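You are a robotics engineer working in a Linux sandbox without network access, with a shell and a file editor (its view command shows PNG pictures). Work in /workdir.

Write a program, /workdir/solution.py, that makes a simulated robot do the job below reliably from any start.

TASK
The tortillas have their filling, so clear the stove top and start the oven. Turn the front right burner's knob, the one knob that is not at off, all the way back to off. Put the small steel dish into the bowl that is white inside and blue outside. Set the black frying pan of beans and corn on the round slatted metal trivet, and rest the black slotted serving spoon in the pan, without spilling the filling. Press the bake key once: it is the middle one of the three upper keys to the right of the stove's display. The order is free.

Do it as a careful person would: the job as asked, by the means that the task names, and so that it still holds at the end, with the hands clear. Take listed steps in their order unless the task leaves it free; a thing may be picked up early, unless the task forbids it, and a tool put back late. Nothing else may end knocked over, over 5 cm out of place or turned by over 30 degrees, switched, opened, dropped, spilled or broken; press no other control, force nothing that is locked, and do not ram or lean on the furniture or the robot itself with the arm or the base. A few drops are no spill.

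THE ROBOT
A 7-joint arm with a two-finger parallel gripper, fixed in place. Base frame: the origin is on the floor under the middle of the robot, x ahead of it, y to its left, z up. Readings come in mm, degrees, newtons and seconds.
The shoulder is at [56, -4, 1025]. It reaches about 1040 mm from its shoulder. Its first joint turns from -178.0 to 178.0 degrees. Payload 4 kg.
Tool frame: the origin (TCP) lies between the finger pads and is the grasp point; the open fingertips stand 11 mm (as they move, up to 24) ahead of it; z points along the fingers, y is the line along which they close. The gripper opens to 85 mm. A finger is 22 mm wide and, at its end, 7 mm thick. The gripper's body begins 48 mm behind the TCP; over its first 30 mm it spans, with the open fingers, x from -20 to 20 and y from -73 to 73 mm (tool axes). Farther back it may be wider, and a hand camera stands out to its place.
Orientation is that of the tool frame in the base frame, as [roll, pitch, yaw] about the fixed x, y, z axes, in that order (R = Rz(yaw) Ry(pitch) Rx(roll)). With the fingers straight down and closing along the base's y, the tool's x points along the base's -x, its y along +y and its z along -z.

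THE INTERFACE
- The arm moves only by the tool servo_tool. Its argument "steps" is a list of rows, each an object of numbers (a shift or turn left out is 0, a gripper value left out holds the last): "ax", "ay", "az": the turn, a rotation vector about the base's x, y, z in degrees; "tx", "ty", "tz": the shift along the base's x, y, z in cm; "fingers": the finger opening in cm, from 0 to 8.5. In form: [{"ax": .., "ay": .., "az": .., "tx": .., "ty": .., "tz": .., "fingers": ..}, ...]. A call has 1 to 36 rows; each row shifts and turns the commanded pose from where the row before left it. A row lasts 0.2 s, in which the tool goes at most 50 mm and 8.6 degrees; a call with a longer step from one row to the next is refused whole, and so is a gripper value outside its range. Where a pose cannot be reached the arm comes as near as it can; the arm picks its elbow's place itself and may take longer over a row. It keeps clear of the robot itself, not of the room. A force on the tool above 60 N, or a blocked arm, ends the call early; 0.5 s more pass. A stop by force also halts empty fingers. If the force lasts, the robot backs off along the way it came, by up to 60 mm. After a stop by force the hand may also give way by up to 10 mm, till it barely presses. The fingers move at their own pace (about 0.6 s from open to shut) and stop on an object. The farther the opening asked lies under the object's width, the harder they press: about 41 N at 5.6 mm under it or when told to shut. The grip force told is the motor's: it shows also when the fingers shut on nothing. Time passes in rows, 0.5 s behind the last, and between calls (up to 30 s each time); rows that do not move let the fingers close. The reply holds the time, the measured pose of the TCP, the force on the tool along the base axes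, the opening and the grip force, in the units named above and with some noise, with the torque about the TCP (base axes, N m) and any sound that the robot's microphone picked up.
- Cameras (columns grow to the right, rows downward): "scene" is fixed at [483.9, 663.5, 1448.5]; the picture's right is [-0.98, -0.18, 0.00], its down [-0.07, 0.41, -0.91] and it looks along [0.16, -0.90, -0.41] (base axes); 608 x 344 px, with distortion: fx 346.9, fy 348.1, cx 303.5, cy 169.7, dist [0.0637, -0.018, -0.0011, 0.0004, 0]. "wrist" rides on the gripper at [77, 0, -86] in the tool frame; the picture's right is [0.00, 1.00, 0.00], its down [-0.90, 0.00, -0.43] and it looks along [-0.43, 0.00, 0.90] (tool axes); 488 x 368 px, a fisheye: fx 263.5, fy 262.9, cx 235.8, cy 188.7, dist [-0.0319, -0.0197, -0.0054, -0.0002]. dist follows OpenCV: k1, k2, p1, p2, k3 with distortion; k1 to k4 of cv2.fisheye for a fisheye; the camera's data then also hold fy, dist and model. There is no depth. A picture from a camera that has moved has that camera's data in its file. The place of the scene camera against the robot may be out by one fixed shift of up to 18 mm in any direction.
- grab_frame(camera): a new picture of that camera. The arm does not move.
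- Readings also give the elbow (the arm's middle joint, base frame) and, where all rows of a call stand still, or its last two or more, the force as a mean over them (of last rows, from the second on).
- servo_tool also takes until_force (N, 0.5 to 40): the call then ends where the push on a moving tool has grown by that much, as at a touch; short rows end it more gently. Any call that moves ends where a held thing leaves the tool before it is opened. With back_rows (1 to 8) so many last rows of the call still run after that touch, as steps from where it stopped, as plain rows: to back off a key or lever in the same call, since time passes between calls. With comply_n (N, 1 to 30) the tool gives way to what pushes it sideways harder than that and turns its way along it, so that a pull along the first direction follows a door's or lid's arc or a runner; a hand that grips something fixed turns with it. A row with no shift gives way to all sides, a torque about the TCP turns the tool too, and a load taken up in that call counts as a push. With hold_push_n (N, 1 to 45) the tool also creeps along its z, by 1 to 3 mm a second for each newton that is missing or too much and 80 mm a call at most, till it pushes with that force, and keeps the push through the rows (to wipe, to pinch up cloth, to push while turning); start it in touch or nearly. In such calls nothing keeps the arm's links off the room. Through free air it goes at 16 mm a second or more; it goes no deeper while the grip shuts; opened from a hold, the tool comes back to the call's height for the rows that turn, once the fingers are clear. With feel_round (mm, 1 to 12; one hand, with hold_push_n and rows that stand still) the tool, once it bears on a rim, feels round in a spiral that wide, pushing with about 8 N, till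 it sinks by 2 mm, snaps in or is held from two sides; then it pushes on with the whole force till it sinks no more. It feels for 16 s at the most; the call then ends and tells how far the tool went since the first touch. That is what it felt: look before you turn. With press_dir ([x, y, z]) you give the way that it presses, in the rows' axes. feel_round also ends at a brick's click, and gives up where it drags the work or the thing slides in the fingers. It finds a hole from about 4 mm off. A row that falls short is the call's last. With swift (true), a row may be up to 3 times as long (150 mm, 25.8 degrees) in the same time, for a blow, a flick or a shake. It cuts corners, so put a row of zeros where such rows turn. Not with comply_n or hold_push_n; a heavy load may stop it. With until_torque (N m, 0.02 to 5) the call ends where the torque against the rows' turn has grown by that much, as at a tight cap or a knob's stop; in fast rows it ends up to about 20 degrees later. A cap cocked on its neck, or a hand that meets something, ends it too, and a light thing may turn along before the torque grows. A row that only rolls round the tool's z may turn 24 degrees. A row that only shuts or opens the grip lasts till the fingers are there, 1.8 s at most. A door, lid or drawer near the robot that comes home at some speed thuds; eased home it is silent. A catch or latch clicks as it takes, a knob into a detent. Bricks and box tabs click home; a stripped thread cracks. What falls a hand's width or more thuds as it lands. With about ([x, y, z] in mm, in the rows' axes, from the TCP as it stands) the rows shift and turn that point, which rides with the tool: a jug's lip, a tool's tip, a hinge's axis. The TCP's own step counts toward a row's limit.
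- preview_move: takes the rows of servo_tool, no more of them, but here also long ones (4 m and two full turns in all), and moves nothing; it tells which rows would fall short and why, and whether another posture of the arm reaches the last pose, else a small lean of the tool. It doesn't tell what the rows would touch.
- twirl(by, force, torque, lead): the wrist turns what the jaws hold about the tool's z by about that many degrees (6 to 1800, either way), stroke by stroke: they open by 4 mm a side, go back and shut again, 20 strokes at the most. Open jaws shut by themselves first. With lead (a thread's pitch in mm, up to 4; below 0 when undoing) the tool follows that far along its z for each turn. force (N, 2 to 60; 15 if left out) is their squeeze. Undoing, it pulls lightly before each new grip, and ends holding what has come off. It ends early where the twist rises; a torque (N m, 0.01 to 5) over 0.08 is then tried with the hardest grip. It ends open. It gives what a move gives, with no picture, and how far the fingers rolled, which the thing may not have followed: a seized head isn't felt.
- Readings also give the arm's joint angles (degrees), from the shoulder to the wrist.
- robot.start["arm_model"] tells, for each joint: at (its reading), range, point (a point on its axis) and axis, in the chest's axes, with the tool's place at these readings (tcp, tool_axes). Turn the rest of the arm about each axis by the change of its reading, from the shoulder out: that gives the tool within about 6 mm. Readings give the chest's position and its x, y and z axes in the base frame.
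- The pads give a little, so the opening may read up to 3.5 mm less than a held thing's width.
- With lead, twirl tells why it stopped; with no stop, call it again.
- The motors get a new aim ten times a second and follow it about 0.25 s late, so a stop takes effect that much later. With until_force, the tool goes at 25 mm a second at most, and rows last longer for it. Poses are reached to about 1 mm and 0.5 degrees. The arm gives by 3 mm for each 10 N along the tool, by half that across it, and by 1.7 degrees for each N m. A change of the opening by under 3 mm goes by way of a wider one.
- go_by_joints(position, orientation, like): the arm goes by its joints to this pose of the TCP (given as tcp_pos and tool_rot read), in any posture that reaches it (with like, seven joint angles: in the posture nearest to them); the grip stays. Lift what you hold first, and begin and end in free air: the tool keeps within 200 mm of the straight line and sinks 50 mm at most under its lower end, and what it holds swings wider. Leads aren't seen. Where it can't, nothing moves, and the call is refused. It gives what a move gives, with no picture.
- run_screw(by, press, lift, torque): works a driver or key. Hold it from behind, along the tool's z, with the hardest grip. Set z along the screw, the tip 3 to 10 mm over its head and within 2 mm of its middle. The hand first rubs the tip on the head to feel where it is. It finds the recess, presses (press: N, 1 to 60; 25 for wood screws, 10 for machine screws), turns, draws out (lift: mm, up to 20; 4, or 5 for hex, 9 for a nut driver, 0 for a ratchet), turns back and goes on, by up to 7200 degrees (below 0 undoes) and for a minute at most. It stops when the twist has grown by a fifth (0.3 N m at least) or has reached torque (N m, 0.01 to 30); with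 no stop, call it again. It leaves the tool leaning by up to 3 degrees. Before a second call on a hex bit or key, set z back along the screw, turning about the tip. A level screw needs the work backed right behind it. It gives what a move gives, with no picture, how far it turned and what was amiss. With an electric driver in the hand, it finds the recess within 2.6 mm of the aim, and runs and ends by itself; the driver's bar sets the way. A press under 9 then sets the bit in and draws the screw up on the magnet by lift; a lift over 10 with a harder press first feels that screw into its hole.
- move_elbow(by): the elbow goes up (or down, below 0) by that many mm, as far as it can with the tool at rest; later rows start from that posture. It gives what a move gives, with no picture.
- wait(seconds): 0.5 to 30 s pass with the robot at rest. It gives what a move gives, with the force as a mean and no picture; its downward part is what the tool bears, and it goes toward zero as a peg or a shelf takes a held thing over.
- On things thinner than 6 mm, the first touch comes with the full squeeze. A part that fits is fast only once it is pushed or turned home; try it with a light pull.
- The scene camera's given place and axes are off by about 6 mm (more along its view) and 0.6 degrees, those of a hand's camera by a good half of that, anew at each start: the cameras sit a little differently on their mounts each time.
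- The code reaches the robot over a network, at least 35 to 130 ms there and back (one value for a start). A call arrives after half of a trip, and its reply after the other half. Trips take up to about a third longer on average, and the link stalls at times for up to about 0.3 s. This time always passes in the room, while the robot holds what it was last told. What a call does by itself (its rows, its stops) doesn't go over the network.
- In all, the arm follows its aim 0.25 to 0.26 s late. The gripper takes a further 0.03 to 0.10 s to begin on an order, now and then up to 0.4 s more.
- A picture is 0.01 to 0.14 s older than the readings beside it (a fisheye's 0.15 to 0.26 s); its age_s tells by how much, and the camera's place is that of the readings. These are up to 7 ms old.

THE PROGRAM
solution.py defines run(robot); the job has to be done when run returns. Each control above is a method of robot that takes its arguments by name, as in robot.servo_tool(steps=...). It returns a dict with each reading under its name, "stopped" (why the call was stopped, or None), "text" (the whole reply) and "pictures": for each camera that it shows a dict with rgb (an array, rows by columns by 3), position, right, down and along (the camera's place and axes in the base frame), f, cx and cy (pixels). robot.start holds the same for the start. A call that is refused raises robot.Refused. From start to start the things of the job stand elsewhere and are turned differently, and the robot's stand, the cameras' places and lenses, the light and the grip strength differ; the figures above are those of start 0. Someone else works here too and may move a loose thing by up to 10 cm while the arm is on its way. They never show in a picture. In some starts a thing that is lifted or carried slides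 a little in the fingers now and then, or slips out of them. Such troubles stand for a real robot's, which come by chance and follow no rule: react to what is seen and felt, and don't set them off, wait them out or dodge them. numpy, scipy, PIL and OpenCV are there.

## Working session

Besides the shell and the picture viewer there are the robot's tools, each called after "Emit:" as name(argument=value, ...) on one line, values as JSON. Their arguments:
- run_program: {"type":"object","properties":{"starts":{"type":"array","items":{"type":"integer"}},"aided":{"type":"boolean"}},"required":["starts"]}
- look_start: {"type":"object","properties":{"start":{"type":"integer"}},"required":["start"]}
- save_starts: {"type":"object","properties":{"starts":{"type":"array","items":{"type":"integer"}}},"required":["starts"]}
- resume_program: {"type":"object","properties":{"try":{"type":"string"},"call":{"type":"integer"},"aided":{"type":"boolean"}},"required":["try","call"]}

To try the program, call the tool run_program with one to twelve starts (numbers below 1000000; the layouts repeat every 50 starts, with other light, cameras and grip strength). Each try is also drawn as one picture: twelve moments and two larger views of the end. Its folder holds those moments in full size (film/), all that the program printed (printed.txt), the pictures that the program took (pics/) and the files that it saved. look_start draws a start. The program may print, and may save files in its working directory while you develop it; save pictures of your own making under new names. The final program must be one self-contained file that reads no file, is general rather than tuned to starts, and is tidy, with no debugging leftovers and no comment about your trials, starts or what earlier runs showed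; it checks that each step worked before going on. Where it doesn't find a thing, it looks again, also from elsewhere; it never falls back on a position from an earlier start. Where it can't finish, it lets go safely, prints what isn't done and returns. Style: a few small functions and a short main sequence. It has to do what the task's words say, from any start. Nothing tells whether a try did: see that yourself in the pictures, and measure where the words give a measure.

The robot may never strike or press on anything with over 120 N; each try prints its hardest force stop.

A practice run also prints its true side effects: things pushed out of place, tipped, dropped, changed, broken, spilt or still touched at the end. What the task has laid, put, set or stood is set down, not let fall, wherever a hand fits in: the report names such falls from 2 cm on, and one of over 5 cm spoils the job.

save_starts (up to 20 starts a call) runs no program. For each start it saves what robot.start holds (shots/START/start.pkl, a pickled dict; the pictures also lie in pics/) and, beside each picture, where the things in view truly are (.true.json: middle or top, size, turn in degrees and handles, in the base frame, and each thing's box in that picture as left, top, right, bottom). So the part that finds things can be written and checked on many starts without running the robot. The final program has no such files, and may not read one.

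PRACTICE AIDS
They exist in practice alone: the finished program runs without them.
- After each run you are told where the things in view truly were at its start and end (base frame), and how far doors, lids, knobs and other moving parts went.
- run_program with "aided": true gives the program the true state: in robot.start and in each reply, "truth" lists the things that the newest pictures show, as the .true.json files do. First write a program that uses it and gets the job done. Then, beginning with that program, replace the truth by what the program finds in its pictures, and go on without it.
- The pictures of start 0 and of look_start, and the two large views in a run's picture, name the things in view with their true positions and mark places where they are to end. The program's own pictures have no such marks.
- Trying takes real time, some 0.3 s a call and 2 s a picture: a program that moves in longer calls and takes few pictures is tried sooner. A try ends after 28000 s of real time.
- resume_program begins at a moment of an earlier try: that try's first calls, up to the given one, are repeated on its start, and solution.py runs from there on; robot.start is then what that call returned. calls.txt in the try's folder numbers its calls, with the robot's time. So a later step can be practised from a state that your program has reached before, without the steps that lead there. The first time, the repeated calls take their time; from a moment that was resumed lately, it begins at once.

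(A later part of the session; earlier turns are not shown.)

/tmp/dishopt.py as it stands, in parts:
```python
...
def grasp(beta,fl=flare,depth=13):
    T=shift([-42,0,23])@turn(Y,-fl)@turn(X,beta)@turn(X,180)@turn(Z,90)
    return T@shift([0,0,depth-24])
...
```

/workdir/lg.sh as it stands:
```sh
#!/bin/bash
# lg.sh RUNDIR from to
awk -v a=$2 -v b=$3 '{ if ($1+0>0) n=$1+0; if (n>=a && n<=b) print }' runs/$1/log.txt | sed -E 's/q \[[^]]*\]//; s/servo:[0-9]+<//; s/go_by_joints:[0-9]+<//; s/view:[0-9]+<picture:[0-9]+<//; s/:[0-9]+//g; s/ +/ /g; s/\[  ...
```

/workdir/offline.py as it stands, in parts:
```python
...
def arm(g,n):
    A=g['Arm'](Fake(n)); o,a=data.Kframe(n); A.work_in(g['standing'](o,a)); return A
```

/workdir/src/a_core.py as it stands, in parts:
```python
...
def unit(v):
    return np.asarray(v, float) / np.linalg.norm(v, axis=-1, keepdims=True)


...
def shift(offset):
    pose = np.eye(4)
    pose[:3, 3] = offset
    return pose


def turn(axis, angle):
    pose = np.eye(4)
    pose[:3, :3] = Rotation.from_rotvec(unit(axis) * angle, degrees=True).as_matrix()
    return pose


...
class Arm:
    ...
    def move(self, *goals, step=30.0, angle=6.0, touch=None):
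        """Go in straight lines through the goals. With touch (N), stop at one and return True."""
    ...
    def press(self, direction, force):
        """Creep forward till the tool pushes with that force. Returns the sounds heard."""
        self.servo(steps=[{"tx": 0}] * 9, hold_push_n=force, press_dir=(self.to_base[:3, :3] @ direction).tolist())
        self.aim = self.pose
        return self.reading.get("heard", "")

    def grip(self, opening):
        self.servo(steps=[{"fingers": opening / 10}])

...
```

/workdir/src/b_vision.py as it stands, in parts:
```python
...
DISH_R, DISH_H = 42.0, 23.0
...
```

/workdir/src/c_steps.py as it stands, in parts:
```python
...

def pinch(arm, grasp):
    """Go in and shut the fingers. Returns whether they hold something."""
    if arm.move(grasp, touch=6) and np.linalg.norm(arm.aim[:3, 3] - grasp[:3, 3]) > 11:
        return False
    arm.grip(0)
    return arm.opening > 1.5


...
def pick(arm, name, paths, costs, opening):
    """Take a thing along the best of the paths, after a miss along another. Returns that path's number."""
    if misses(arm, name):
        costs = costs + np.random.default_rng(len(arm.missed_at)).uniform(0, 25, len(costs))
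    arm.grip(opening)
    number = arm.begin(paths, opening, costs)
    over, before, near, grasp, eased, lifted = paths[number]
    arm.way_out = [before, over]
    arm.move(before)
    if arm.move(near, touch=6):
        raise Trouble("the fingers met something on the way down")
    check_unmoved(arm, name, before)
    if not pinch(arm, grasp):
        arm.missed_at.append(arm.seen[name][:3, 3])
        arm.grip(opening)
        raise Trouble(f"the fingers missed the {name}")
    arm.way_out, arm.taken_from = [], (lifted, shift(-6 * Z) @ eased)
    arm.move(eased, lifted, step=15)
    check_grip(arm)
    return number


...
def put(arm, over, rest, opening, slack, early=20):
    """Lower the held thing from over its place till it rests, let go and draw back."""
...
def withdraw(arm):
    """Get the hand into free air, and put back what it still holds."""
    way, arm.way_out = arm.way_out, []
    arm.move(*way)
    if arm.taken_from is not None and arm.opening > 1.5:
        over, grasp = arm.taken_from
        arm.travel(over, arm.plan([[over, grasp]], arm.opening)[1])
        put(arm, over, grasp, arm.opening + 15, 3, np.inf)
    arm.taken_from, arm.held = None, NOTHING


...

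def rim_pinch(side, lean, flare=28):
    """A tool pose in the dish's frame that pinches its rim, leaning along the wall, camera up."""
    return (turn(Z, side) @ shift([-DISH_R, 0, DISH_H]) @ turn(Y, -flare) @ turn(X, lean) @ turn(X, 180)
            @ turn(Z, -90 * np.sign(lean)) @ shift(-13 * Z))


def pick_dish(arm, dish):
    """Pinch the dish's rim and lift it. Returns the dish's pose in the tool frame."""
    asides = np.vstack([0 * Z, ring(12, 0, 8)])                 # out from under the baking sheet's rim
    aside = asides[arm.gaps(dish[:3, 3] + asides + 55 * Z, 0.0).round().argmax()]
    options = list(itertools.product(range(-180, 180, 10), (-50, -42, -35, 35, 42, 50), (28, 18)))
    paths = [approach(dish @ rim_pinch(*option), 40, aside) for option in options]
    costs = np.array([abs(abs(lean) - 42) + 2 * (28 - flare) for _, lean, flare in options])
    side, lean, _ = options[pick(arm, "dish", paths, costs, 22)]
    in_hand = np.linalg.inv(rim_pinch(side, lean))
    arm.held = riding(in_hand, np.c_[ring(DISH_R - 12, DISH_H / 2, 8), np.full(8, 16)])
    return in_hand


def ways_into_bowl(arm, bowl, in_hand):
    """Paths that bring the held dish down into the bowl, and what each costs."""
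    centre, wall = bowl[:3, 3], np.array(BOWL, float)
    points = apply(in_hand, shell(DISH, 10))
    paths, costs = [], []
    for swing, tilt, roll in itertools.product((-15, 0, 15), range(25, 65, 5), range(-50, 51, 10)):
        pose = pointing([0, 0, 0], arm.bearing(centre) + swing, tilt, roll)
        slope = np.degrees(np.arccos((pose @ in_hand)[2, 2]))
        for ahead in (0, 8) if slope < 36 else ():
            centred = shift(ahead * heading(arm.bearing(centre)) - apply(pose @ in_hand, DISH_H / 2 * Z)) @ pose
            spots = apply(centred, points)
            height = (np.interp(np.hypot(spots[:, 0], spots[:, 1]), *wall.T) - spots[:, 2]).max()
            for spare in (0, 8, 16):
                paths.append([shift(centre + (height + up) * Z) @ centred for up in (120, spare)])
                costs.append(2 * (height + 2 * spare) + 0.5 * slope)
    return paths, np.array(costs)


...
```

```bash
cd /workdir; rm -rf src_ctx5; cp -r src src_ctx5
python3 - <<'E'
p='src/c_steps.py'; s=open(p).read()
def rep(a,b):
    global s
    assert s.count(a)==1,a
    s=s.replace(a,b)
rep('''def pinch(arm, grasp):
    """Go in and shut the fingers. Returns whether they hold something."""
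    if arm.move(grasp, touch=6) and np.linalg.norm(arm.aim[:3, 3] - grasp[:3, 3]) > 11:
        return False
    arm.grip(0)
''','''def pinch(arm, grasp, on_wall=False):
    """Go in and shut the fingers. Returns whether they hold something."""
    if arm.move(grasp, touch=6) and np.linalg.norm(arm.aim[:3, 3] - grasp[:3, 3]) > 11:
        return False
    if on_wall:                                     # nearly shut, they get farther down a vessel's wall
        arm.grip(11)
        arm.press(unit(grasp[2, 1] * grasp[:3, 1] - Z), 3)
    arm.grip(0)
''')
rep('''    if not pinch(arm, grasp):
        arm.missed_at''','''    if not pinch(arm, grasp, on_wall=name == "dish"):
        arm.missed_at''')
rep('''def rim_pinch(side, lean, flare=28):
    """A tool pose in the dish's frame that pinches its rim, leaning along the wall, camera up."""
    return (turn(Z, side) @ shift([-DISH_R, 0, DISH_H]) @ turn(Y, -flare) @ turn(X, lean) @ turn(X, 180)
            @ turn(Z, -90 * np.sign(lean)) @ shift(-13 * Z))
''','''def rim_pinch(side, lean, flare=28, deeper=0.0):
    """A tool pose in the dish's frame that pinches its rim, leaning along the wall, camera up."""
    return (turn(Z, side) @ shift([-DISH_R, 0, DISH_H]) @ turn(Y, -flare) @ shift(-deeper * Z)
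            @ turn(X, lean + 180) @ turn(Z, -90 * np.sign(lean)) @ shift(-13 * Z))
''')
rep('''    in_hand = np.linalg.inv(rim_pinch(side, lean))
''','''    in_hand = np.linalg.inv(rim_pinch(side, lean, deeper=4.0))
''')
rep('''for up in (120, spare)])''','''for up in (90, spare)])''')
rep('''        put(arm, over, grasp, arm.opening + 15, 3, np.inf)''','''        put(arm, over, grasp, arm.opening + 15, 6, np.inf)''')
open(p,'w').write(s)
E
./build.sh dev; cat spoonplan.py | head -40
(OMP_NUM_THREADS=1 timeout 550 python3 allplan.py 0 > /tmp/p0.txt 2>&1 &  OMP_NUM_THREADS=1 timeout 550 python3 allplan.py 1 > /tmp/p1.txt 2>&1; wait); cat /tmp/p0.txt /tmp/p1.txt | sort -n | cut -c1-110
```

```text
import offline,data,numpy as np,time,sys
G=offline.load('a_core','b_vision','c_steps'); globals().update({k:v for k,v in G.items() if not k.startswith('__')})
np.set_printoptions(suppress=True,precision=0)
def things(s):
    K=np.linalg.inv(standing(*data.Kframe(s))); T={}
    import glob,json,re
    for n,t in data.truth(s).items():
        T[n]=apply(K,t.get('centre',t.get('top')))
        if 'spoon' in n: T['az']=azimuth_of(T[n]-apply(K,t['handles'][0]))
    return T
class Done(Exception): pass
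def fakepick(arm,name,paths,costs,opening):
    n,q=arm.plan(paths,opening,costs); arm.n=n; return n
G['pick']=fakepick
def test(s,place,az,roll,T):
    A=offline.arm(G,s); note(A,'pan',standing(BURNER,-95.5))
    if 'leftover bowl' in T: note(A,'bowl',standing([*T['leftover bowl'][:2],915],0))
    sp=standing([*place[:2],930],az)@turn(X,roll); t=time.time()
    try: ih=G['pick_spoon'](A,sp)
    except Trouble: return 'NO PICK %.0fs'%(time.time()-t)
    n=A.n; o=list(itertools.product(range(-50,51,10),range(-40,41,8),(0,180),SPOON_GRIPS[:,0],(14,20)))[n]; t=time.time()-t
    pan=A.seen['pan']; sides=np.arange(-30,76,15); rests=[pan@turn(Z,x)@SPOON_AT_REST@np.linalg.inv(ih) for x in sides]
    try: k,_=A.plan([[shift(130*Z)@r,r] for r in rests],25,.5*np.abs(sides-45))
    except Trouble: return f'{tuple(map(int,o))} NO PUT'
    return f'{tuple(map(int,o))} side {sides[k]} {t:.0f}s'
if __name__=='__main__':
  if sys.argv[1]=='nom':
    seen=set()
    for s in range(40):
        T=things(s)
        if 'az' not in T: continue
        key=(tuple(np.round(data.Kframe(s)[0])),round(T['black slotted spoon'][0]/20),round(T['black slotted spoon'][1]/20))
        if key in seen: continue
        seen.add(key); print(s,T['black slotted spoon'][:2],round(T['az']),test(s,T['black slotted spoon'],T['az'],0,T),'| flipped',test(s,T['black slotted spoon'],T['az'],180,T),flush=True)
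  else:
    for s,p,az,r in((19,(326,-407),-66,159),(21,(314,-402),-90,201),(28,(263,-391),-120,180),(18,(321,-404),-77,159),(19,(326,-407),-66,0),(21,(314,-402),-90,0),(2,(314,-402),-90,0),(2,(314,-402),-90,180)):
        print(s,p,az,r,test(s,p,az,r,things(s)),flush=True)
0 (np.int64(4), 1) (-18, 60, 0) - (40, 0, 0, -10, 14) side 45 5s
1 (np.int64(4), 1) (18, 60, 0) 34 (50, 0, 0, -10, 14) side 45 4s
2 (np.int64(4), 1) (18, 60, 0) 34 (10, 8, 180, -10, 14) side 45 5s
3 (np.int64(8), 1) (18, 60, 0) - (40, 0, 180, -10, 14) side 45 4s
4 (np.int64(8), 1) (18, 60, 0) - (40, 0, 180, -10, 14) side 45 5s
5 (np.int64(4), 1) (-18, 60, 0) 27 (40, 0, 0, -10, 14) side 45 4s
6 (np.int64(8), 1) (18, 60, 0) - (50, 8, 0, -10, 14) side 45 6s
7 (np.int64(8), 1) (18, 60, 0) 38 (20, 8, 0, -10, 14) side 45 5s
8 (np.int64(4), 1) (18, 60, 0) 32 (10, 8, 180, -10, 14) side 45 5s
9 (np.int64(4), 1) (18, 60, 0) 33 (40, 0, 0, -10, 14) side 45 5s
10 (np.int64(4), 1) (18, 60, 0) 33 (40, 0, 180, -10, 14) side 45 6s
11 (np.int64(8), 1) (-18, 60, 0) 27 (40, 0, 0, -10, 14) side 45 5s
12 (np.int64(4), 1) (18, 60, 0) 32 (40, 0, 180, -10, 14) side 45 4s
13 (np.int64(4), 1) (-18, 60, 0) - (0, 24, 0, -10, 14) side 45 6s
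14 (np.int64(4), 1) (-18, 60, 0) 36 (40, 0, 0, -10, 14) side 45 5s
15 (np.int64(4), 1) (18, 60, 0) 34 (-50, 0, 0, -10, 14) side -15 7s
16 (np.int64(4), 1) (18, 60, 0) - (20, 8, 180, -10, 14) side 45 4s
17 (np.int64(4), 1) (18, 60, 0) 35 (40, 0, 180, -10, 14) side 45 4s
18 (np.int64(4), 1) (-18, 60, 0) 34 (40, 0, 0, -10, 14) side 30 6s
19 (np.int64(4), 1) (18, 60, 0) 35 (40, 0, 180, -10, 14) side 45 5s
20 (np.int64(4), 1) (-18, 60, 0) 32 (40, 0, 0, -10, 14) side 45 5s
21 (np.int64(8), 1) (18, 60, 0) 36 (20, 8, 180, -10, 14) side 45 5s
22 (np.int64(4), 1) (18, 60, 0) - (10, 8, 0, -10, 14) side 45 5s
23 (np.int64(8), 1) (18, 60, 0) - (0, 8, 180, -10, 14) side 45 5s
24 (np.int64(8), 1) (18, 60, 0) - (40, 0, 180, -10, 14) side 45 5s
25 (np.int64(8), 1) (18, 68, 0) - (40, 16, 0, -10, 14) side 45 7s
26 (np.int64(8), 1) (18, 60, 0) 32 (40, 0, 0, -10, 14) side 45 5s
27 (np.int64(4), 1) (-18, 60, 0) - (40, 0, 0, -10, 14) side 45 5s
28 (np.int64(4), 1) (-18, 60, 0) 36 (40, 0, 0, -10, 14) side 45 6s
29 (np.int64(4), 1) (-18, 60, 0) - (40, 0, 0, -10, 14) side 45 5s
30 (np.int64(4), 1) (18, 60, 0) 27 (0, 8, 0, -10, 14) side 45 6s
31 (np.int64(8), 1) (18, 60, 0) - (40, 0, 0, -10, 14) side 45 5s
32 (np.int64(4), 1) (18, 60, 0) - (20, 8, 180, -10, 14) side 45 4s
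33 (np.int64(4), 1) (-18, 60, 0) 34 (40, 0, 0, -10, 14) side 45 5s
34 (np.int64(4), 1) (-18, 60, 0) 36 (40, 0, 0, -10, 14) side 45 4s
35 (np.int64(4), 1) (18, 60, 0) - (20, 8, 180, -10, 14) side 45 4s
36 (np.int64(8), 1) (-18, 60, 0) 34 (40, 0, 0, -10, 14) side 45 4s
37 (np.int64(4), 1) (-18, 60, 0) 27 (40, 0, 0, -10, 14) side 45 6s
38 (np.int64(8), 1) (18, 60, 0) - (20, 8, 180, -10, 14) side 45 4s
39 (np.int64(8), 1) (18, 60, 0) - (20, 8, 180, -10, 14) side 45 4s
```

Emit:
run_program(starts=[25,134,9,621,437,305,111,139], aided=true)

```text
start 25: the program ran to its end; ended at 497 s after 249 calls; force stops 0; side effects: none; picture: runs/040_start25/film.png
truly, at the start (base frame, mm): front right burner knob middle [421.0, 45.0, 838.0], turned to 90.0 degrees (shut 0.0, open 180.0); small steel dish middle [806.0, 297.0, 924.0], turned -122.0 degrees; frying pan middle [601.0, 0.0, 999.0], turned -90.0 degrees; trivet middle [406.0, -169.0, 924.0], turned 14.0 degrees; black slotted spoon middle [650.0, -564.0, 930.0], turned -106.0 degrees; bake key middle [1010.0, 235.0, 1144.0], slid to -0.0 (shut 0.0, open 2.0)
truly, at the end (base frame, mm): front right burner knob middle [421.0, 45.0, 838.0], turned to 0.1 degrees (shut 0.0, open 180.0); small steel dish middle [420.0, -762.0, 935.0], turned -155.0 degrees; leftover bowl top [422.0, -758.0, 923.0], turned -72.0 degrees; frying pan middle [407.0, -256.0, 986.0], turned -90.0 degrees; black slotted spoon middle [355.0, -94.0, 980.0], turned -51.0 degrees; bake key middle [1010.0, 235.0, 1144.0], slid to -0.0 (shut 0.0, open 2.0)
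truly, parts that move: front right burner knob turns from 0 (shut) to 180 (open) degrees: 90 at the start, 0 to 90 on the way, 0.1 at the end; bake key slides from 0 (shut) to 2 (open) mm: -0 at the start, -0 to 1.5 on the way, -0 at the end; back right burner knob turns from 0 (shut) to 180 (open) degrees: 0 at the start, 0 to 0 on the way, 0 at the end; top drawer slides from 0 (shut) to 475 (open) mm: 0 at the start, 0 to 0 on the way, 0 at the end; browning dial turns from 0 (shut) to 240 (open) degrees: 100 at the start, 100 to 100 on the way, 100 at the end; blender power key slides from 0 (shut) to 2 (open) mm: -0 at the start, -0 to -0 on the way, -0 at the end; blender pulse key slides from 0 (shut) to 2 (open) mm: -0 at the start, -0 to -0 on the way, -0 at the end; narrow cupboard drawer slides from 0 (shut) to 475 (open) mm: 0 at the start, 0 to 0 on the way, 0 at the end
All done.

start 134: the program ran to its end; ended at 451 s after 244 calls; force stops 0; side effects: none; picture: runs/040_start134/film.png
truly, at the start (base frame, mm): front right burner knob middle [321.0, -155.0, 838.0], turned to 90.0 degrees (shut 0.0, open 180.0); small steel dish middle [765.0, 96.0, 924.0], turned -70.0 degrees; frying pan middle [501.0, -200.0, 999.0], turned -90.0 degrees; trivet middle [382.0, -640.0, 924.0], turned -108.0 degrees; black slotted spoon middle [580.0, -565.0, 930.0], turned -90.0 degrees; back right burner knob middle [321.0, -76.0, 838.0], turned to 0.0 degrees (shut 0.0, open 180.0); right grate middle [614.0, -97.0, 927.0], turned -90.0 degrees; front tortilla middle [489.0, 298.0, 951.0]; back left burner knob middle [321.0, 276.0, 838.0], turned to 0.0 degrees (shut 0.0, open 180.0); baking sheet middle [582.0, 306.0, 959.0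], turned -90.0 degrees; left grate middle [614.0, 297.0, 927.0], turned -90.0 degrees; back right burner cap middle [732.0, -97.0, 930.0], turned -90.0 degrees; front left burner knob middle [321.0, 355.0, 838.0], turned to 0.0 degrees (shut 0.0, open 180.0); back tortilla middle [684.0, 292.0, 952.0]
truly, at the end (base frame, mm): front right burner knob middle [321.0, -155.0, 838.0], turned to 0.4 degrees (shut 0.0, open 180.0); small steel dish middle [486.0, -889.0, 935.0], turned 174.0 degrees; leftover bowl top [482.0, -889.0, 923.0], turned 103.0 degrees; frying pan middle [380.0, -724.0, 986.0], turned -139.0 degrees; black slotted spoon middle [466.0, -578.0, 980.0], turned -100.0 degrees; open bag of shredded cheese middle [686.0, -512.0, 1010.0], turned -92.0 degrees; browning dial middle [729.0, -638.0, 964.0], turned to 100.0 degrees (shut 0.0, open 240.0); cereal bowl middle [482.0, -889.0, 949.0], turned 103.0 degrees; blender power key middle [731.0, -800.0, 1011.0], slid to -0.0 (shut 0.0, open 2.0)
truly, parts that move: front right burner knob turns from 0 (shut) to 180 (open) degrees: 90 at the start, 0.3 to 90 on the way, 0.4 at the end; back right burner knob turns from 0 (shut) to 180 (open) degrees: 0 at the start, 0 to 0 on the way, 0 at the end; back left burner knob turns from 0 (shut) to 180 (open) degrees: 0 at the start, 0 to 0 on the way, 0 at the end; front left burner knob turns from 0 (shut) to 180 (open) degrees: 0 at the start, 0 to 0 on the way, 0 at the end; bake key slides from 0 (shut) to 2 (open) mm: -0 at the start, -0 to 1.5 on the way, -0 at the end; top drawer slides from 0 (shut) to 475 (open) mm: 0 at the start, 0 to 0 on the way, 0 at the end; browning dial turns from 0 (shut) to 240 (open) degrees: 100 at the start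, 100 to 100 on the way, 100 at the end; toaster lever slides from 0 (shut) to 58 (open) mm: -0 at the start, -0 to -0 on the way, -0 at the end
pan_onto_trivet: the trivet has been moved
All done.

start 9: the program ran to its end; ended at 429 s after 227 calls; force stops 0; side effects: none; picture: runs/040_start9/film.png
truly, at the start (base frame, mm): front right burner knob middle [371.0, -105.0, 838.0], turned to 90.0 degrees (shut 0.0, open 180.0); small steel dish middle [858.0, 152.0, 924.0], turned 132.0 degrees; leftover bowl top [458.0, -691.0, 923.0], turned 79.0 degrees; frying pan middle [551.0, -150.0, 999.0], turned -90.0 degrees; trivet middle [434.0, -484.0, 924.0], turned -177.0 degrees; black slotted spoon middle [630.0, -515.0, 930.0], turned -90.0 degrees; bake key middle [960.0, 85.0, 1144.0], slid to -0.0 (shut 0.0, open 2.0)
truly, at the end (base frame, mm): front right burner knob middle [371.0, -105.0, 838.0], turned to -0.0 degrees (shut 0.0, open 180.0); small steel dish middle [456.0, -691.0, 935.0], turned 11.0 degrees; leftover bowl top [458.0, -691.0, 923.0], turned 79.0 degrees; frying pan middle [397.0, -547.0, 986.0], turned -114.0 degrees; black slotted spoon middle [416.0, -379.0, 980.0], turned -74.0 degrees; bake key middle [960.0, 85.0, 1144.0], slid to -0.0 (shut 0.0, open 2.0); cereal bowl middle [458.0, -691.0, 949.0], turned 79.0 degrees; open bag of shredded cheese middle [736.0, -462.0, 1010.0], turned -92.0 degrees
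truly, parts that move: front right burner knob turns from 0 (shut) to 180 (open) degrees: 90 at the start, -0 to 90 on the way, -0 at the end; bake key slides from 0 (shut) to 2 (open) mm: -0 at the start, -0 to 1.5 on the way, -0 at the end; broil key slides from 0 (shut) to 2 (open) mm: -0 at the start, -0 to -0 on the way, -0 at the end; key lock key slides from 0 (shut) to 2 (open) mm: -0 at the start, -0 to -0 on the way, -0 at the end; off key slides from 0 (shut) to 2 (open) mm: -0 at the start, -0 to -0 on the way, -0 at the end; up arrow key slides from 0 (shut) to 2 (open) mm: -0 at the start, -0 to -0 on the way, -0 at the end; down arrow key slides from 0 (shut) to 2 (open) mm: -0 at the start, -0 to -0 on the way, -0 at the end; oven light key slides from 0 (shut) to 2 (open) mm: -0 at the start, -0 to -0 on the way, -0 at the end
All done.

start 621: the program ran to its end; ended at 423 s after 219 calls; force stops 0; side effects: none; picture: runs/040_start621/film.png
truly, at the start (base frame, mm): front right burner knob middle [336.0, 188.0, 838.0], turned to 90.0 degrees (shut 0.0, open 180.0); small steel dish middle [490.0, 698.0, 924.0], turned -93.0 degrees; frying pan middle [495.0, 284.0, 999.0], turned -45.0 degrees; trivet middle [631.0, -73.0, 924.0], turned 78.0 degrees; black slotted spoon middle [810.0, 82.0, 930.0], turned -45.0 degrees; bake key middle [618.0, 740.0, 1144.0], slid to -0.0 (shut 0.0, open 2.0)
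truly, at the end (base frame, mm): front right burner knob middle [336.0, 188.0, 838.0], turned to 0.3 degrees (shut 0.0, open 180.0); small steel dish middle [953.0, -363.0, 935.0], turned 139.0 degrees; leftover bowl top [948.0, -364.0, 923.0], turned -24.0 degrees; frying pan middle [670.0, -152.0, 986.0], turned -65.0 degrees; black slotted spoon middle [552.0, -28.0, 980.0], turned -24.0 degrees; bake key middle [618.0, 740.0, 1144.0], slid to -0.0 (shut 0.0, open 2.0); open bag of shredded cheese middle [847.0, 194.0, 1010.0], turned -47.0 degrees
truly, parts that move: front right burner knob turns from 0 (shut) to 180 (open) degrees: 90 at the start, 0.3 to 90 on the way, 0.3 at the end; bake key slides from 0 (shut) to 2 (open) mm: -0 at the start, -0 to 1.5 on the way, -0 at the end; back right burner knob turns from 0 (shut) to 180 (open) degrees: 0 at the start, 0 to 0 on the way, 0 at the end; top drawer slides from 0 (shut) to 475 (open) mm: 0 at the start, 0 to 0 on the way, 0 at the end; browning dial turns from 0 (shut) to 240 (open) degrees: 100 at the start, 100 to 100 on the way, 100 at the end; blender power key slides from 0 (shut) to 2 (open) mm: -0 at the start, -0 to -0 on the way, -0 at the end; toaster lever slides from 0 (shut) to 58 (open) mm: -0 at the start, -0 to -0 on the way, -0 at the end; blender pulse key slides from 0 (shut) to 2 (open) mm: -0 at the start, -0 to -0 on the way, -0 at the end
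All done.

start 437: the program ran to its end; ended at 426 s after 221 calls; force stops 0; side effects: none; picture: runs/040_start437/film.png
truly, at the start (base frame, mm): front right burner knob middle [271.0, -205.0, 838.0], turned to 90.0 degrees (shut 0.0, open 180.0); small steel dish middle [704.0, 53.0, 924.0], turned 91.0 degrees; leftover bowl top [310.0, -788.0, 923.0], turned -168.0 degrees; frying pan middle [451.0, -250.0, 999.0], turned -90.0 degrees; trivet middle [284.0, -419.0, 924.0], turned -163.0 degrees; black slotted spoon middle [530.0, -615.0, 930.0], turned -90.0 degrees; bake key middle [860.0, -15.0, 1144.0], slid to -0.0 (shut 0.0, open 2.0); front tortilla middle [439.0, 248.0, 951.0]; baking sheet middle [532.0, 256.0, 959.0], turned -90.0 degrees; right grate middle [564.0, -147.0, 927.0], turned -90.0 degrees
truly, at the end (base frame, mm): front right burner knob middle [271.0, -205.0, 838.0], turned to 0.0 degrees (shut 0.0, open 180.0); small steel dish middle [314.0, -792.0, 935.0], turned -23.0 degrees; leftover bowl top [310.0, -788.0, 923.0], turned -167.0 degrees; frying pan middle [254.0, -504.0, 986.0], turned -109.0 degrees; black slotted spoon middle [258.0, -336.0, 980.0], turned -71.0 degrees; bake key middle [860.0, -15.0, 1144.0], slid to -0.0 (shut 0.0, open 2.0); front right burner cap middle [445.0, -147.0, 930.0], turned -90.0 degrees
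truly, parts that move: front right burner knob turns from 0 (shut) to 180 (open) degrees: 90 at the start, -0 to 90 on the way, 0 at the end; bake key slides from 0 (shut) to 2 (open) mm: -0 at the start, -0 to 1.5 on the way, -0 at the end; back right burner knob turns from 0 (shut) to 180 (open) degrees: 0 at the start, 0 to 0 on the way, 0 at the end; top drawer slides from 0 (shut) to 475 (open) mm: 0 at the start, 0 to 0 on the way, 0 at the end; browning dial turns from 0 (shut) to 240 (open) degrees: 100 at the start, 100 to 100 on the way, 100 at the end; toaster lever slides from 0 (shut) to 58 (open) mm: -0 at the start, -0 to -0 on the way, -0 at the end; blender power key slides from 0 (shut) to 2 (open) mm: -0 at the start, -0 to -0 on the way, -0 at the end; blender pulse key slides from 0 (shut) to 2 (open) mm: -0 at the start, -0 to -0 on the way, -0 at the end
All done.

start 305: the program ran to its end; ended at 409 s after 226 calls; force stops 0; side effects: none; picture: runs/040_start305/film.png
truly, at the start (base frame, mm): front right burner knob middle [321.0, -205.0, 838.0], turned to 90.0 degrees (shut 0.0, open 180.0); small steel dish middle [760.0, 51.0, 924.0], turned -150.0 degrees; leftover bowl top [329.0, -761.0, 923.0], turned -146.0 degrees; frying pan middle [501.0, -250.0, 999.0], turned -90.0 degrees; trivet middle [369.0, -451.0, 924.0], turned -130.0 degrees; black slotted spoon middle [580.0, -615.0, 930.0], turned -90.0 degrees
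truly, at the end (base frame, mm): front right burner knob middle [321.0, -205.0, 838.0], turned to -0.0 degrees (shut 0.0, open 180.0); small steel dish middle [335.0, -761.0, 935.0], turned 85.0 degrees; leftover bowl top [329.0, -761.0, 923.0], turned -146.0 degrees; frying pan middle [334.0, -532.0, 986.0], turned -115.0 degrees; black slotted spoon middle [351.0, -367.0, 980.0], turned -76.0 degrees; front right burner cap middle [495.0, -147.0, 930.0], turned -90.0 degrees; open bag of shredded cheese middle [686.0, -562.0, 1010.0], turned -92.0 degrees
truly, parts that move: front right burner knob turns from 0 (shut) to 180 (open) degrees: 90 at the start, -0 to 90 on the way, -0 at the end; bake key slides from 0 (shut) to 2 (open) mm: -0 at the start, -0 to 1.5 on the way, -0 at the end; back right burner knob turns from 0 (shut) to 180 (open) degrees: 0 at the start, 0 to 0 on the way, 0 at the end; top drawer slides from 0 (shut) to 475 (open) mm: 0 at the start, 0 to 0 on the way, 0 at the end; browning dial turns from 0 (shut) to 240 (open) degrees: 100 at the start, 100 to 100 on the way, 100 at the end; toaster lever slides from 0 (shut) to 58 (open) mm: -0 at the start, -0 to -0 on the way, -0 at the end; blender power key slides from 0 (shut) to 2 (open) mm: -0 at the start, -0 to -0 on the way, -0 at the end; blender pulse key slides from 0 (shut) to 2 (open) mm: -0 at the start, -0 to -0 on the way, -0 at the end
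All done.

start 111: the program ran to its end; ended at 415 s after 221 calls; force stops 0; side effects: none; picture: runs/040_start111/film.png
truly, at the start (base frame, mm): front right burner knob middle [371.0, -155.0, 838.0], turned to 90.0 degrees (shut 0.0, open 180.0); small steel dish middle [847.0, 104.0, 924.0], turned -152.0 degrees; leftover bowl top [405.0, -701.0, 923.0], turned -80.0 degrees; frying pan middle [551.0, -200.0, 999.0], turned -90.0 degrees; trivet middle [431.0, -425.0, 924.0], turned -168.0 degrees; black slotted spoon middle [630.0, -565.0, 930.0], turned -90.0 degrees; front tortilla middle [539.0, 298.0, 951.0]; right grate middle [664.0, -97.0, 927.0], turned -90.0 degrees; baking sheet middle [632.0, 306.0, 959.0], turned -90.0 degrees; back right burner knob middle [371.0, -76.0, 838.0], turned to 0.0 degrees (shut 0.0, open 180.0); left grate middle [664.0, 297.0, 927.0], turned -90.0 degrees; back tortilla middle [734.0, 292.0, 952.0]; back left burner knob middle [371.0, 276.0, 838.0], turned to 0.0 degrees (shut 0.0, open 180.0); back right burner cap middle [782.0, -97.0, 930.0], turned -90.0 degrees; front left burner knob middle [371.0, 355.0, 838.0], turned to 0.0 degrees (shut 0.0, open 180.0)
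truly, at the end (base frame, mm): front right burner knob middle [371.0, -155.0, 838.0], turned to 0.2 degrees (shut 0.0, open 180.0); small steel dish middle [408.0, -704.0, 935.0], turned 85.0 degrees; leftover bowl top [405.0, -701.0, 923.0], turned -80.0 degrees; frying pan middle [395.0, -507.0, 986.0], turned -114.0 degrees; black slotted spoon middle [414.0, -336.0, 980.0], turned -74.0 degrees; open bag of shredded cheese middle [736.0, -512.0, 1010.0], turned -92.0 degrees; cereal bowl middle [405.0, -701.0, 949.0], turned -80.0 degrees; front right burner cap middle [545.0, -97.0, 930.0], turned -90.0 degrees
truly, parts that move: front right burner knob turns from 0 (shut) to 180 (open) degrees: 90 at the start, 0.1 to 90 on the way, 0.2 at the end; back right burner knob turns from 0 (shut) to 180 (open) degrees: 0 at the start, 0 to 0 on the way, 0 at the end; back left burner knob turns from 0 (shut) to 180 (open) degrees: 0 at the start, 0 to 0 on the way, 0 at the end; front left burner knob turns from 0 (shut) to 180 (open) degrees: 0 at the start, 0 to 0 on the way, 0 at the end; top drawer slides from 0 (shut) to 475 (open) mm: 0 at the start, 0 to 0 on the way, 0 at the end; browning dial turns from 0 (shut) to 240 (open) degrees: 100 at the start, 100 to 100 on the way, 100 at the end; toaster lever slides from 0 (shut) to 58 (open) mm: -0 at the start, -0 to -0 on the way, -0 at the end; blender power key slides from 0 (shut) to 2 (open) mm: -0 at the start, -0 to -0 on the way, -0 at the end
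All done.

start 139: the program ran to its end; ended at 423 s after 223 calls; force stops 0; side effects: none; picture: runs/040_start139/film.png
truly, at the start (base frame, mm): front right burner knob middle [336.0, 188.0, 838.0], turned to 90.0 degrees (shut 0.0, open 180.0); small steel dish middle [455.0, 676.0, 924.0], turned 53.0 degrees; frying pan middle [495.0, 284.0, 999.0], turned -45.0 degrees; trivet middle [604.0, -83.0, 924.0], turned 65.0 degrees; black slotted spoon middle [810.0, 82.0, 930.0], turned -45.0 degrees; bake key middle [618.0, 740.0, 1144.0], slid to -0.0 (shut 0.0, open 2.0)
truly, at the end (base frame, mm): front right burner knob middle [336.0, 188.0, 838.0], turned to 0.3 degrees (shut 0.0, open 180.0); small steel dish middle [954.0, -187.0, 935.0], turned -58.0 degrees; leftover bowl top [948.0, -189.0, 923.0], turned 39.0 degrees; frying pan middle [650.0, -159.0, 986.0], turned -59.0 degrees; black slotted spoon middle [522.0, -48.0, 980.0], turned -19.0 degrees; bake key middle [618.0, 740.0, 1144.0], slid to -0.0 (shut 0.0, open 2.0)
truly, parts that move: front right burner knob turns from 0 (shut) to 180 (open) degrees: 90 at the start, 0.2 to 90 on the way, 0.3 at the end; bake key slides from 0 (shut) to 2 (open) mm: -0 at the start, -0 to 1.5 on the way, -0 at the end; back right burner knob turns from 0 (shut) to 180 (open) degrees: 0 at the start, 0 to 0 on the way, 0 at the end; top drawer slides from 0 (shut) to 475 (open) mm: 0 at the start, 0 to 0 on the way, 0 at the end; browning dial turns from 0 (shut) to 240 (open) degrees: 100 at the start, 100 to 100 on the way, 100 at the end; toaster lever slides from 0 (shut) to 58 (open) mm: -0 at the start, -0 to -0 on the way, -0 at the end; blender power key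 slides from 0 (shut) to 2 (open) mm: -0 at the start, -0 to -0 on the way, -0 at the end; blender pulse key slides from 0 (shut) to 2 (open) mm: -0 at the start, -0 to -0 on the way, -0 at the end
All done.
```

```bash
cd /workdir; python3 rep.py 040 | cut -c1-190; for d in runs/040_*; do echo -n "$d: "; awk '/pick_dish/&&/press:/{f=1} f&&/dish_into_bowl/{for(i=1;i<=NF;i++) if($i=="w") printf "%s ", $(i+1)} /spoon_into_pan/{f=0}' $d/log.txt | cut -c1-120; echo; done; grep -n "watch_trivet" runs/040_start134/log.txt | cut -c1-120
```

```text
040s134 TROUBLE the trivet has been moved call 157 check_same_place:814<carry_pan:1247<pan_onto_trivet:1271
040s134 MOVED leftover bowl [ 166.  -710.4  923. ] [ 166.1 -732.4  923. ] 103.0 103.0 None call 220
040s305 MOVED small steel dish [  20.1 -559.4  941. ] [  22.1 -557.4  935. ] 84.0 85.0 1 call 107
040s437 MOVED small steel dish [  43.9 -589.9  940. ] [  40.9 -584.9  935. ] -23.0 -23.0 0 call 100
runs/040_start111: 10.8 5.9 5.9 5.9 5.9 5.9 5.9 5.9 5.9 5.1 16.2 16.2 16.2 16.2 16.2 16.2 16.2 16.2 16.2 16.2 

runs/040_start134: 10.7 6.1 5.7 5.7 5.7 5.7 5.7 5.7 5.7 5.7 15.9 15.9 15.9 15.9 15.9 15.9 15.9 

runs/040_start139: 10.8 6.1 4.3 4.3 4.3 4.3 3.9 3.9 3.9 4.5 3.9 4.0 15.8 15.8 15.8 15.8 15.8 15.8 15.8 15.8 15.8 

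runs/040_start25: 10.8 6.0 6.0 5.8 5.8 5.8 5.8 5.8 5.8 4.5 4.5 16.1 16.1 16.1 16.1 16.1 16.1 16.1 16.1 16.1 16.1 

runs/040_start305: 10.9 5.9 5.5 5.5 5.1 5.1 5.1 5.1 5.1 5.1 16.1 16.1 16.1 16.1 16.1 16.1 16.1 16.1 16.1 16.1 

runs/040_start437: 10.3 5.8 5.8 5.8 5.8 5.1 5.1 5.1 5.1 5.1 5.1 16.1 16.1 16.1 16.1 16.1 16.1 16.1 16.1 16.1 16.1 

runs/040_start621: 11.0 5.7 5.7 5.7 5.7 5.7 5.2 5.2 5.2 5.2 16.1 16.1 16.1 16.1 16.1 16.1 16.1 

runs/040_start9: 10.4 5.9 5.9 5.9 5.9 5.9 5.9 5.9 5.9 5.9 15.9 15.9 15.9 15.9 15.9 15.9 15.9 15.9 15.9 15.9 

177:#S watch_trivet pic 33 0.74 ok 48.8 -482.1 915.0 0.0 err -16.5 1.7 0.0
193:#S watch_trivet pic 35 0.74 ok 117.2 -538.6 915.0 0.0 err -18.2 2.0 0.0
217:#S watch_trivet pic 39 0.74 ok 117.2 -538.5 915.0 0.0 err -18.2 2.0 0.0
232:#S watch_trivet pic 41 0.75 ok 117.2 -538.2 915.0 0.0 err -18.2 2.3 0.0
236:#S watch_trivet pic 42 0.76 ok 117.2 -538.5 915.0 0.0 err -18.2 2.0 0.0
240:#S watch_trivet pic 43 0.76 ok 117.2 -538.2 915.0 0.0 err -18.2 2.3 0.0
244:#S watch_trivet pic 44 0.69 ok 117.0 -538.5 915.0 0.0 err -18.4 2.0 0.0
248:#S watch_trivet pic 45 0.36 NO 117.5 -539.5 915.0 0.0 err -17.9 1.0 0.0
252:#S watch_trivet pic 46 0.27 NO 119.2 -542.2 915.0 0.0 err -16.2 -1.7 0.0
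256:#S watch_trivet pic 47 0.36 NO 211.2 -391.8 915.0 0.0 err 75.8 148.8 0.0
```

View /workdir/runs/040_start134/film.png

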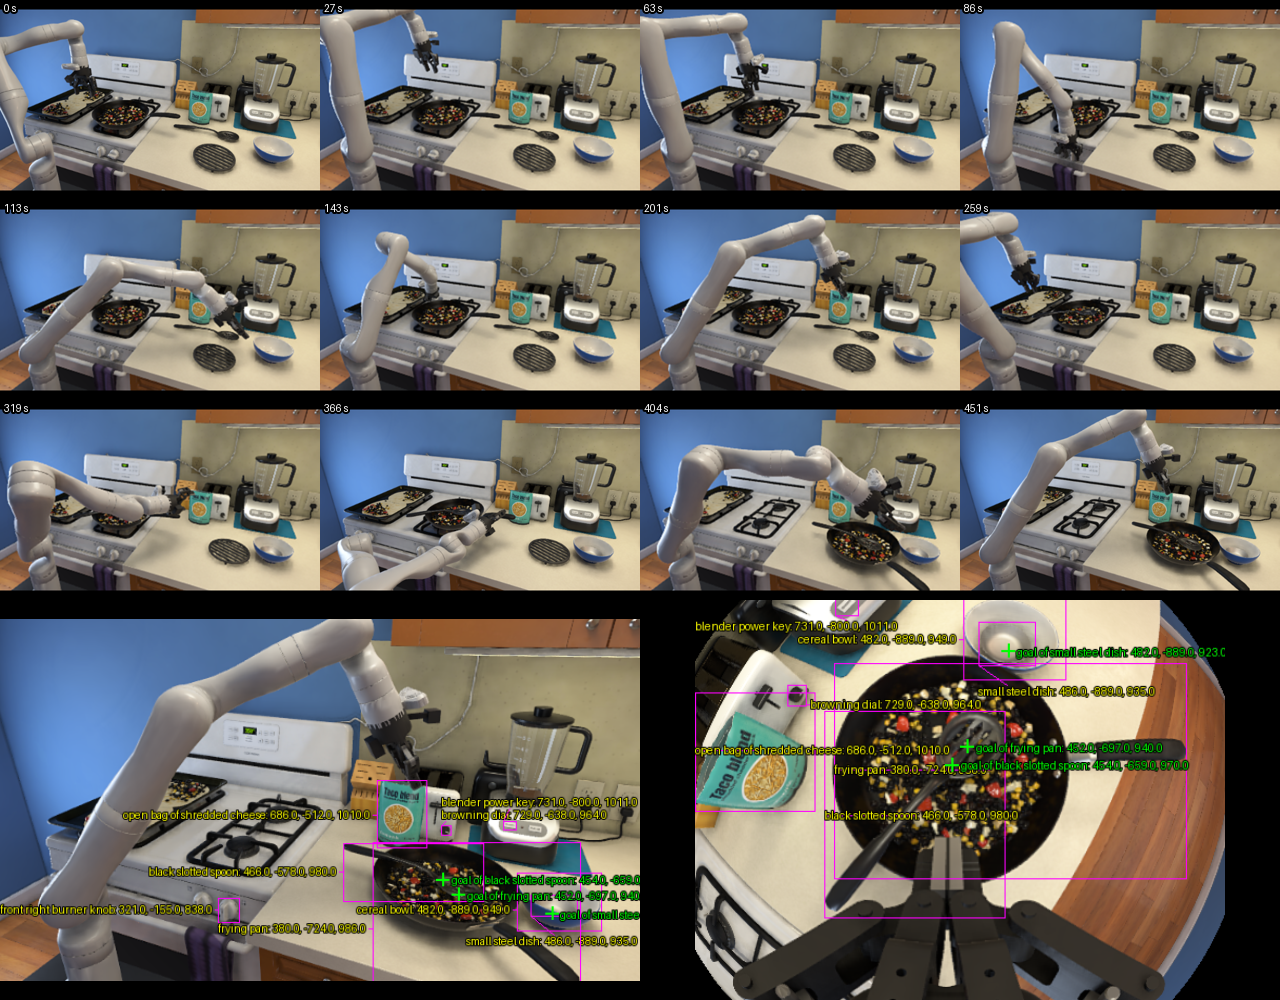

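```bash
cd /workdir; ./lg.sh 040_start134 140 228 140 | grep -v "go_by" 
```

```text
140 PIC 31 wrist sighting<find<pan_onto_trivet
#S spot_trivet pic 31 0.87 ok 67.1 -483.1 915.0 0.0 err 1.9 0.7 0.0
142 PIC 32 wrist sighting<find<pan_onto_trivet
#S spot_trivet pic 32 0.84 ok 66.0 -483.8 915.0 0.0 err 0.7 -0.0 0.0
143 PIC 33 scene view<carry_pan<pan_onto_trivet
#S watch_trivet pic 33 0.74 ok 48.8 -482.1 915.0 0.0 err -16.5 1.7 0.0
144 servo t277 [45.8 -440.5 1139.3] e F [0.9 0.1 0.4] w 85.2 0.0 grip<reach_round_handle<carry_pan<pan_onto_trivet
150 servo t292 [121.5 -196.8 1032.9] e F [1. 0.7 1. ] w 85.2 0.0 move<reach_round_handle<carry_pan<pan_onto_trivet
151 PIC 34 wrist check_pan_unmoved<reach_round_handle<carry_pan<pan_onto_trivet
#S spot_shifted pic 34 0.86 ok 178.1 56.7 946.0 -95.1 err -4.4 2.0 0.2
152 servo t295 [167.1 -200.9 1033.1] e F [0.7 -0.4 -0.8] w 85.2 0.0 move<reach_round_handle<carry_pan<pan_onto_trivet
153 servo t297 [166.2 -201.9 1031.9] e F [0.1 -1.5 -4.4] w 85.2 0.1 move<carry_pan<pan_onto_trivet
154 servo t299 [166. -200.6 1038.4] e F [1.4 0.8 -15.7] w 85.6 0.2 move<carry_pan<pan_onto_trivet
155 servo t301 [166.1 -201.5 1067.1] e F [0.3 -0.4 -15.5] w 85.6 0.6 move<carry_pan<pan_onto_trivet
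156 wait t302 [166.1 -201.4 1067.3] e [-1 0 -4] [-6 0 0] F [1. 0.2 -15.9] w 85.6 0.5 load<weight_borne<carry_pan<pan_onto_trivet
157 PIC 35 scene view<carry_pan<pan_onto_trivet
#S watch_trivet pic 35 0.74 ok 117.2 -538.6 915.0 0.0 err -18.2 2.0 0.0
## TROUBLE the trivet has been moved call 157 check_same_place<carry_pan<pan_onto_trivet
158 servo t303 [166.3 -201.2 1067.6] e F [-0.1 -0.2 -15.2] w 85.6 1.3 move<carry_pan<pan_onto_trivet
159 servo t305 [166. -202.7 1031.1] e F [0.2 -2.1 -10.4] w 85.6 0.4 move<set_pan_down<carry_pan<pan_onto_trivet
160 servo t307 [166. -202.2 1031.9] e F [-0.2 -0.6 -5.6] w 85.2 0.0 move<set_pan_down<carry_pan<pan_onto_trivet
161 servo t309 [166.2 -201.4 1032.3] e F [0.5 -0.4 -0.1] w 85.2 0.0 move<set_pan_down<carry_pan<pan_onto_trivet
162 wait t310 [166.1 -201.5 1032.3] e [-1 0 -1] [0 0 0] F [0.2 0.1 0.4] w 85.2 0.0 load<weight_borne<set_pan_down<carry_pan<pan_onto_trivet
163 wait t311 [166.1 -201.5 1032.3] e [-1 0 -1] [0 0 0] F [-0.2 -0.3 0.4] w 85.2 0.2 load<weight_borne<set_pan_down<carry_pan<pan_onto_trive
164 wait t313 [166.1 -201.5 1032.3] e [-1 0 -1] [0 0 0] F [0.1 0.1 0.8] w 85.2 0.0 load<weight_borne<set_pan_down<carry_pan<pan_onto_trivet
165 servo t316 [124.9 -197.8 1122.5] e F [-0.2 -0.5 -0.2] w 85.2 0.1 move<set_pan_down<carry_pan<pan_onto_trivet
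171 PIC 36 wrist sighting<find<pan_is_on_trivet<pan_onto_trivet
#S spot_pan pic 36 0.86 ok 181.4 55.8 946.0 -95.0 err -1.1 1.2 0.3
173 PIC 37 wrist sighting<find<pan_onto_trivet
#S spot_trivet pic 37 0.88 ok 136.7 -539.1 915.0 0.0 err 1.2 1.4 0.0
175 PIC 38 wrist sighting<find<pan_onto_trivet
#S spot_trivet pic 38 0.89 ok 135.8 -539.5 915.0 0.0 err 0.3 1.0 0.0
176 PIC 39 scene view<carry_pan<pan_onto_trivet
#S watch_trivet pic 39 0.74 ok 117.2 -538.5 915.0 0.0 err -18.2 2.0 0.0
177 servo t339 [96.3 -469. 1128.4] e F [0.2 -0.3 -0.6] w 85.2 0.0 grip<reach_round_handle<carry_pan<pan_onto_trivet
182 servo t353 [122.1 -196. 1032.6] e F [-0.2 -0. 0. ] w 85.2 0.1 move<reach_round_handle<carry_pan<pan_onto_trivet
183 PIC 40 wrist check_pan_unmoved<reach_round_handle<carry_pan<pan_onto_trivet
#S spot_shifted pic 40 0.85 ok 174.9 56.8 946.0 -95.0 err -7.6 2.2 0.3
184 servo t356 [166.9 -200.5 1032.8] e F [0.1 -0.3 0.6] w 85.2 0.1 move<reach_round_handle<carry_pan<pan_onto_trivet
185 servo t358 [167.1 -201.3 1031.7] e F [0.9 -1.2 -3.4] w 85.2 0.0 move<carry_pan<pan_onto_trivet
186 servo t360 [166.9 -200.6 1037.7] e F [-0.3 -0.5 -15.1] w 85.5 1.0 move<carry_pan<pan_onto_trivet
187 servo t361 [167.5 -200. 1067.6] e F [0.4 1. -15.6] w 85.5 1.0 move<carry_pan<pan_onto_trivet
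188 wait t362 [167.5 -199.8 1067.3] e [1 1 -4] [-6 0 0] F [-0.2 0.8 -16.9] w 85.5 0.8 load<weight_borne<carry_pan<pan_onto_trivet
189 PIC 41 scene view<carry_pan<pan_onto_trivet
#S watch_trivet pic 41 0.75 ok 117.2 -538.2 915.0 0.0 err -18.2 2.3 0.0
190 servo t365 [123.7 -289. 1067.3] e F [0.4 0.2 -15.8] w 85.5 0.9 move<carry_pan<pan_onto_trivet
191 wait t366 [123.6 -289.6 1066.7] e [1 0 -4] [-6 1 0] F [-0.5 -0.3 -16.5] w 85.5 0.8 load<weight_borne<carry_pan<pan_onto_trivet
192 PIC 42 scene view<carry_pan<pan_onto_trivet
#S watch_trivet pic 42 0.76 ok 117.2 -538.5 915.0 0.0 err -18.2 2.0 0.0
193 servo t369 [80.2 -371.7 1066.5] e F [-1. -0.7 -16.5] w 85.5 0.8 move<carry_pan<pan_onto_trivet
194 wait t370 [80.3 -372.2 1065.7] e [1 1 -5] [-6 2 0] F [0. -1.1 -17. ] w 85.5 0.8 load<weight_borne<carry_pan<pan_onto_trivet
195 PIC 43 scene view<carry_pan<pan_onto_trivet
#S watch_trivet pic 43 0.76 ok 117.2 -538.2 915.0 0.0 err -18.2 2.3 0.0
196 servo t372 [39. -450.8 1065.3] e F [0.5 0.6 -16.1] w 85.5 1.3 move<carry_pan<pan_onto_trivet
197 wait t373 [38.5 -451.2 1065.3] e [0 0 -6] [-6 3 0] F [0.9 -1.1 -16.8] w 85.5 0.6 load<weight_borne<carry_pan<pan_onto_trivet
198 PIC 44 scene view<carry_pan<pan_onto_trivet
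#S watch_trivet pic 44 0.69 ok 117.0 -538.5 915.0 0.0 err -18.4 2.0 0.0
199 servo t376 [-0.6 -524.6 1064.9] e F [-0.7 0.3 -15.9] w 85.5 0.8 move<carry_pan<pan_onto_trivet
200 wait t377 [-0.4 -525.1 1064.7] e [0 0 -6] [-5 4 0] F [-0.5 -0.2 -16.7] w 85.5 0.9 load<weight_borne<carry_pan<pan_onto_trivet
201 PIC 45 scene view<carry_pan<pan_onto_trivet
#S watch_trivet pic 45 0.36 NO 117.5 -539.5 915.0 0.0 err -17.9 1.0 0.0
202 servo t379 [-35.5 -593.8 1065.6] e F [-1.3 -0.2 -15.7] w 85.5 0.6 move<carry_pan<pan_onto_trivet
203 wait t380 [-34.9 -593.7 1065. ] e [1 0 -6] [-5 5 0] F [-0.4 -0.2 -16.7] w 85.5 1.0 load<weight_borne<carry_pan<pan_onto_trivet
204 PIC 46 scene view<carry_pan<pan_onto_trivet
#S watch_trivet pic 46 0.27 NO 119.2 -542.2 915.0 0.0 err -16.2 -1.7 0.0
205 servo t382 [-66.7 -659.3 1064.5] e F [0.6 -0.5 -16.6] w 85.5 0.5 move<carry_pan<pan_onto_trivet
206 wait t383 [-66.8 -659.3 1064.1] e [1 0 -7] [-4 5 0] F [-0.7 -0.7 -16.7] w 85.5 0.9 load<weight_borne<carry_pan<pan_onto_trivet
207 PIC 47 scene view<carry_pan<pan_onto_trivet
#S watch_trivet pic 47 0.36 NO 211.2 -391.8 915.0 0.0 err 75.8 148.8 0.0
208 servo t386 [-68.9 -659.3 1017. ] e F [-2.4 -0.5 -9.3] w 85.5 1.2 move<set_pan_down<carry_pan<pan_onto_trivet
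209 servo t388 [-68. -659.4 1018.2] e F [-1.5 -1.1 -3.4] w 85.1 0.1 move<set_pan_down<carry_pan<pan_onto_trivet
210 servo t390 [-67. -658.8 1019.6] e F [-0.1 -0. -0.5] w 85.1 0.0 move<set_pan_down<carry_pan<pan_onto_trivet
211 wait t392 [-67.3 -658.9 1019.8] e [1 0 0] [0 0 0] F [0.2 -0.5 -0.5] w 85.1 0.2 load<weight_borne<set_pan_down<carry_pan<pan_onto_trivet
212 wait t393 [-67.4 -658.9 1019.7] e [0 0 0] [0 0 0] F [-0.9 0.5 -0.7] w 85.1 0.0 load<weight_borne<set_pan_down<carry_pan<pan_onto_trivet
213 wait t394 [-67.3 -658.9 1019.8] e [1 0 0] [0 0 0] F [-0.3 -0.4 -0.4] w 85.1 0.0 load<weight_borne<set_pan_down<carry_pan<pan_onto_trivet
214 servo t396 [-92.2 -625.3 1110. ] e F [-0.4 -0.4 -0.3] w 85.1 0.1 move<set_pan_down<carry_pan<pan_onto_trivet
## MOVED leftover bowl [166. -710.4 923. ] [166.1 -732.4 923. ] 103.0 103.0 None call 220
220 PIC 48 wrist sighting<find<pan_is_on_trivet<pan_onto_trivet
#S spot_pan pic 48 0.60 ok 137.8 -501.9 933.0 -144.2 err 0.5 1.4 0.1
224 servo t419 [454.1 188. 1170. ] e F [-0.4 -0.2 -0.1] w 50.5 0.0 grip<find_key<press_bake_key
225 servo t420 [517.1 188.3 1156.7] e F [0.3 0.6 1.1] w 50.5 0.1 move<find_key<press_bake_key
226 PIC 49 wrist find_key<press_bake_key
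#S spot_key pic 49 0.94 ok 588.9 192.0 1144.0 0.0 err -2.1 -1.0 0.0
227 servo t421 [516.8 188. 1156. ] e F [0.4 -0.3 0.2] w 0.4 35.2 grip<press_bake_key
228 servo t422 [553.7 190.6 1149. ] e F [0.8 -0.6 0.1] w 0.4 35.6 move<press_bake_key
```

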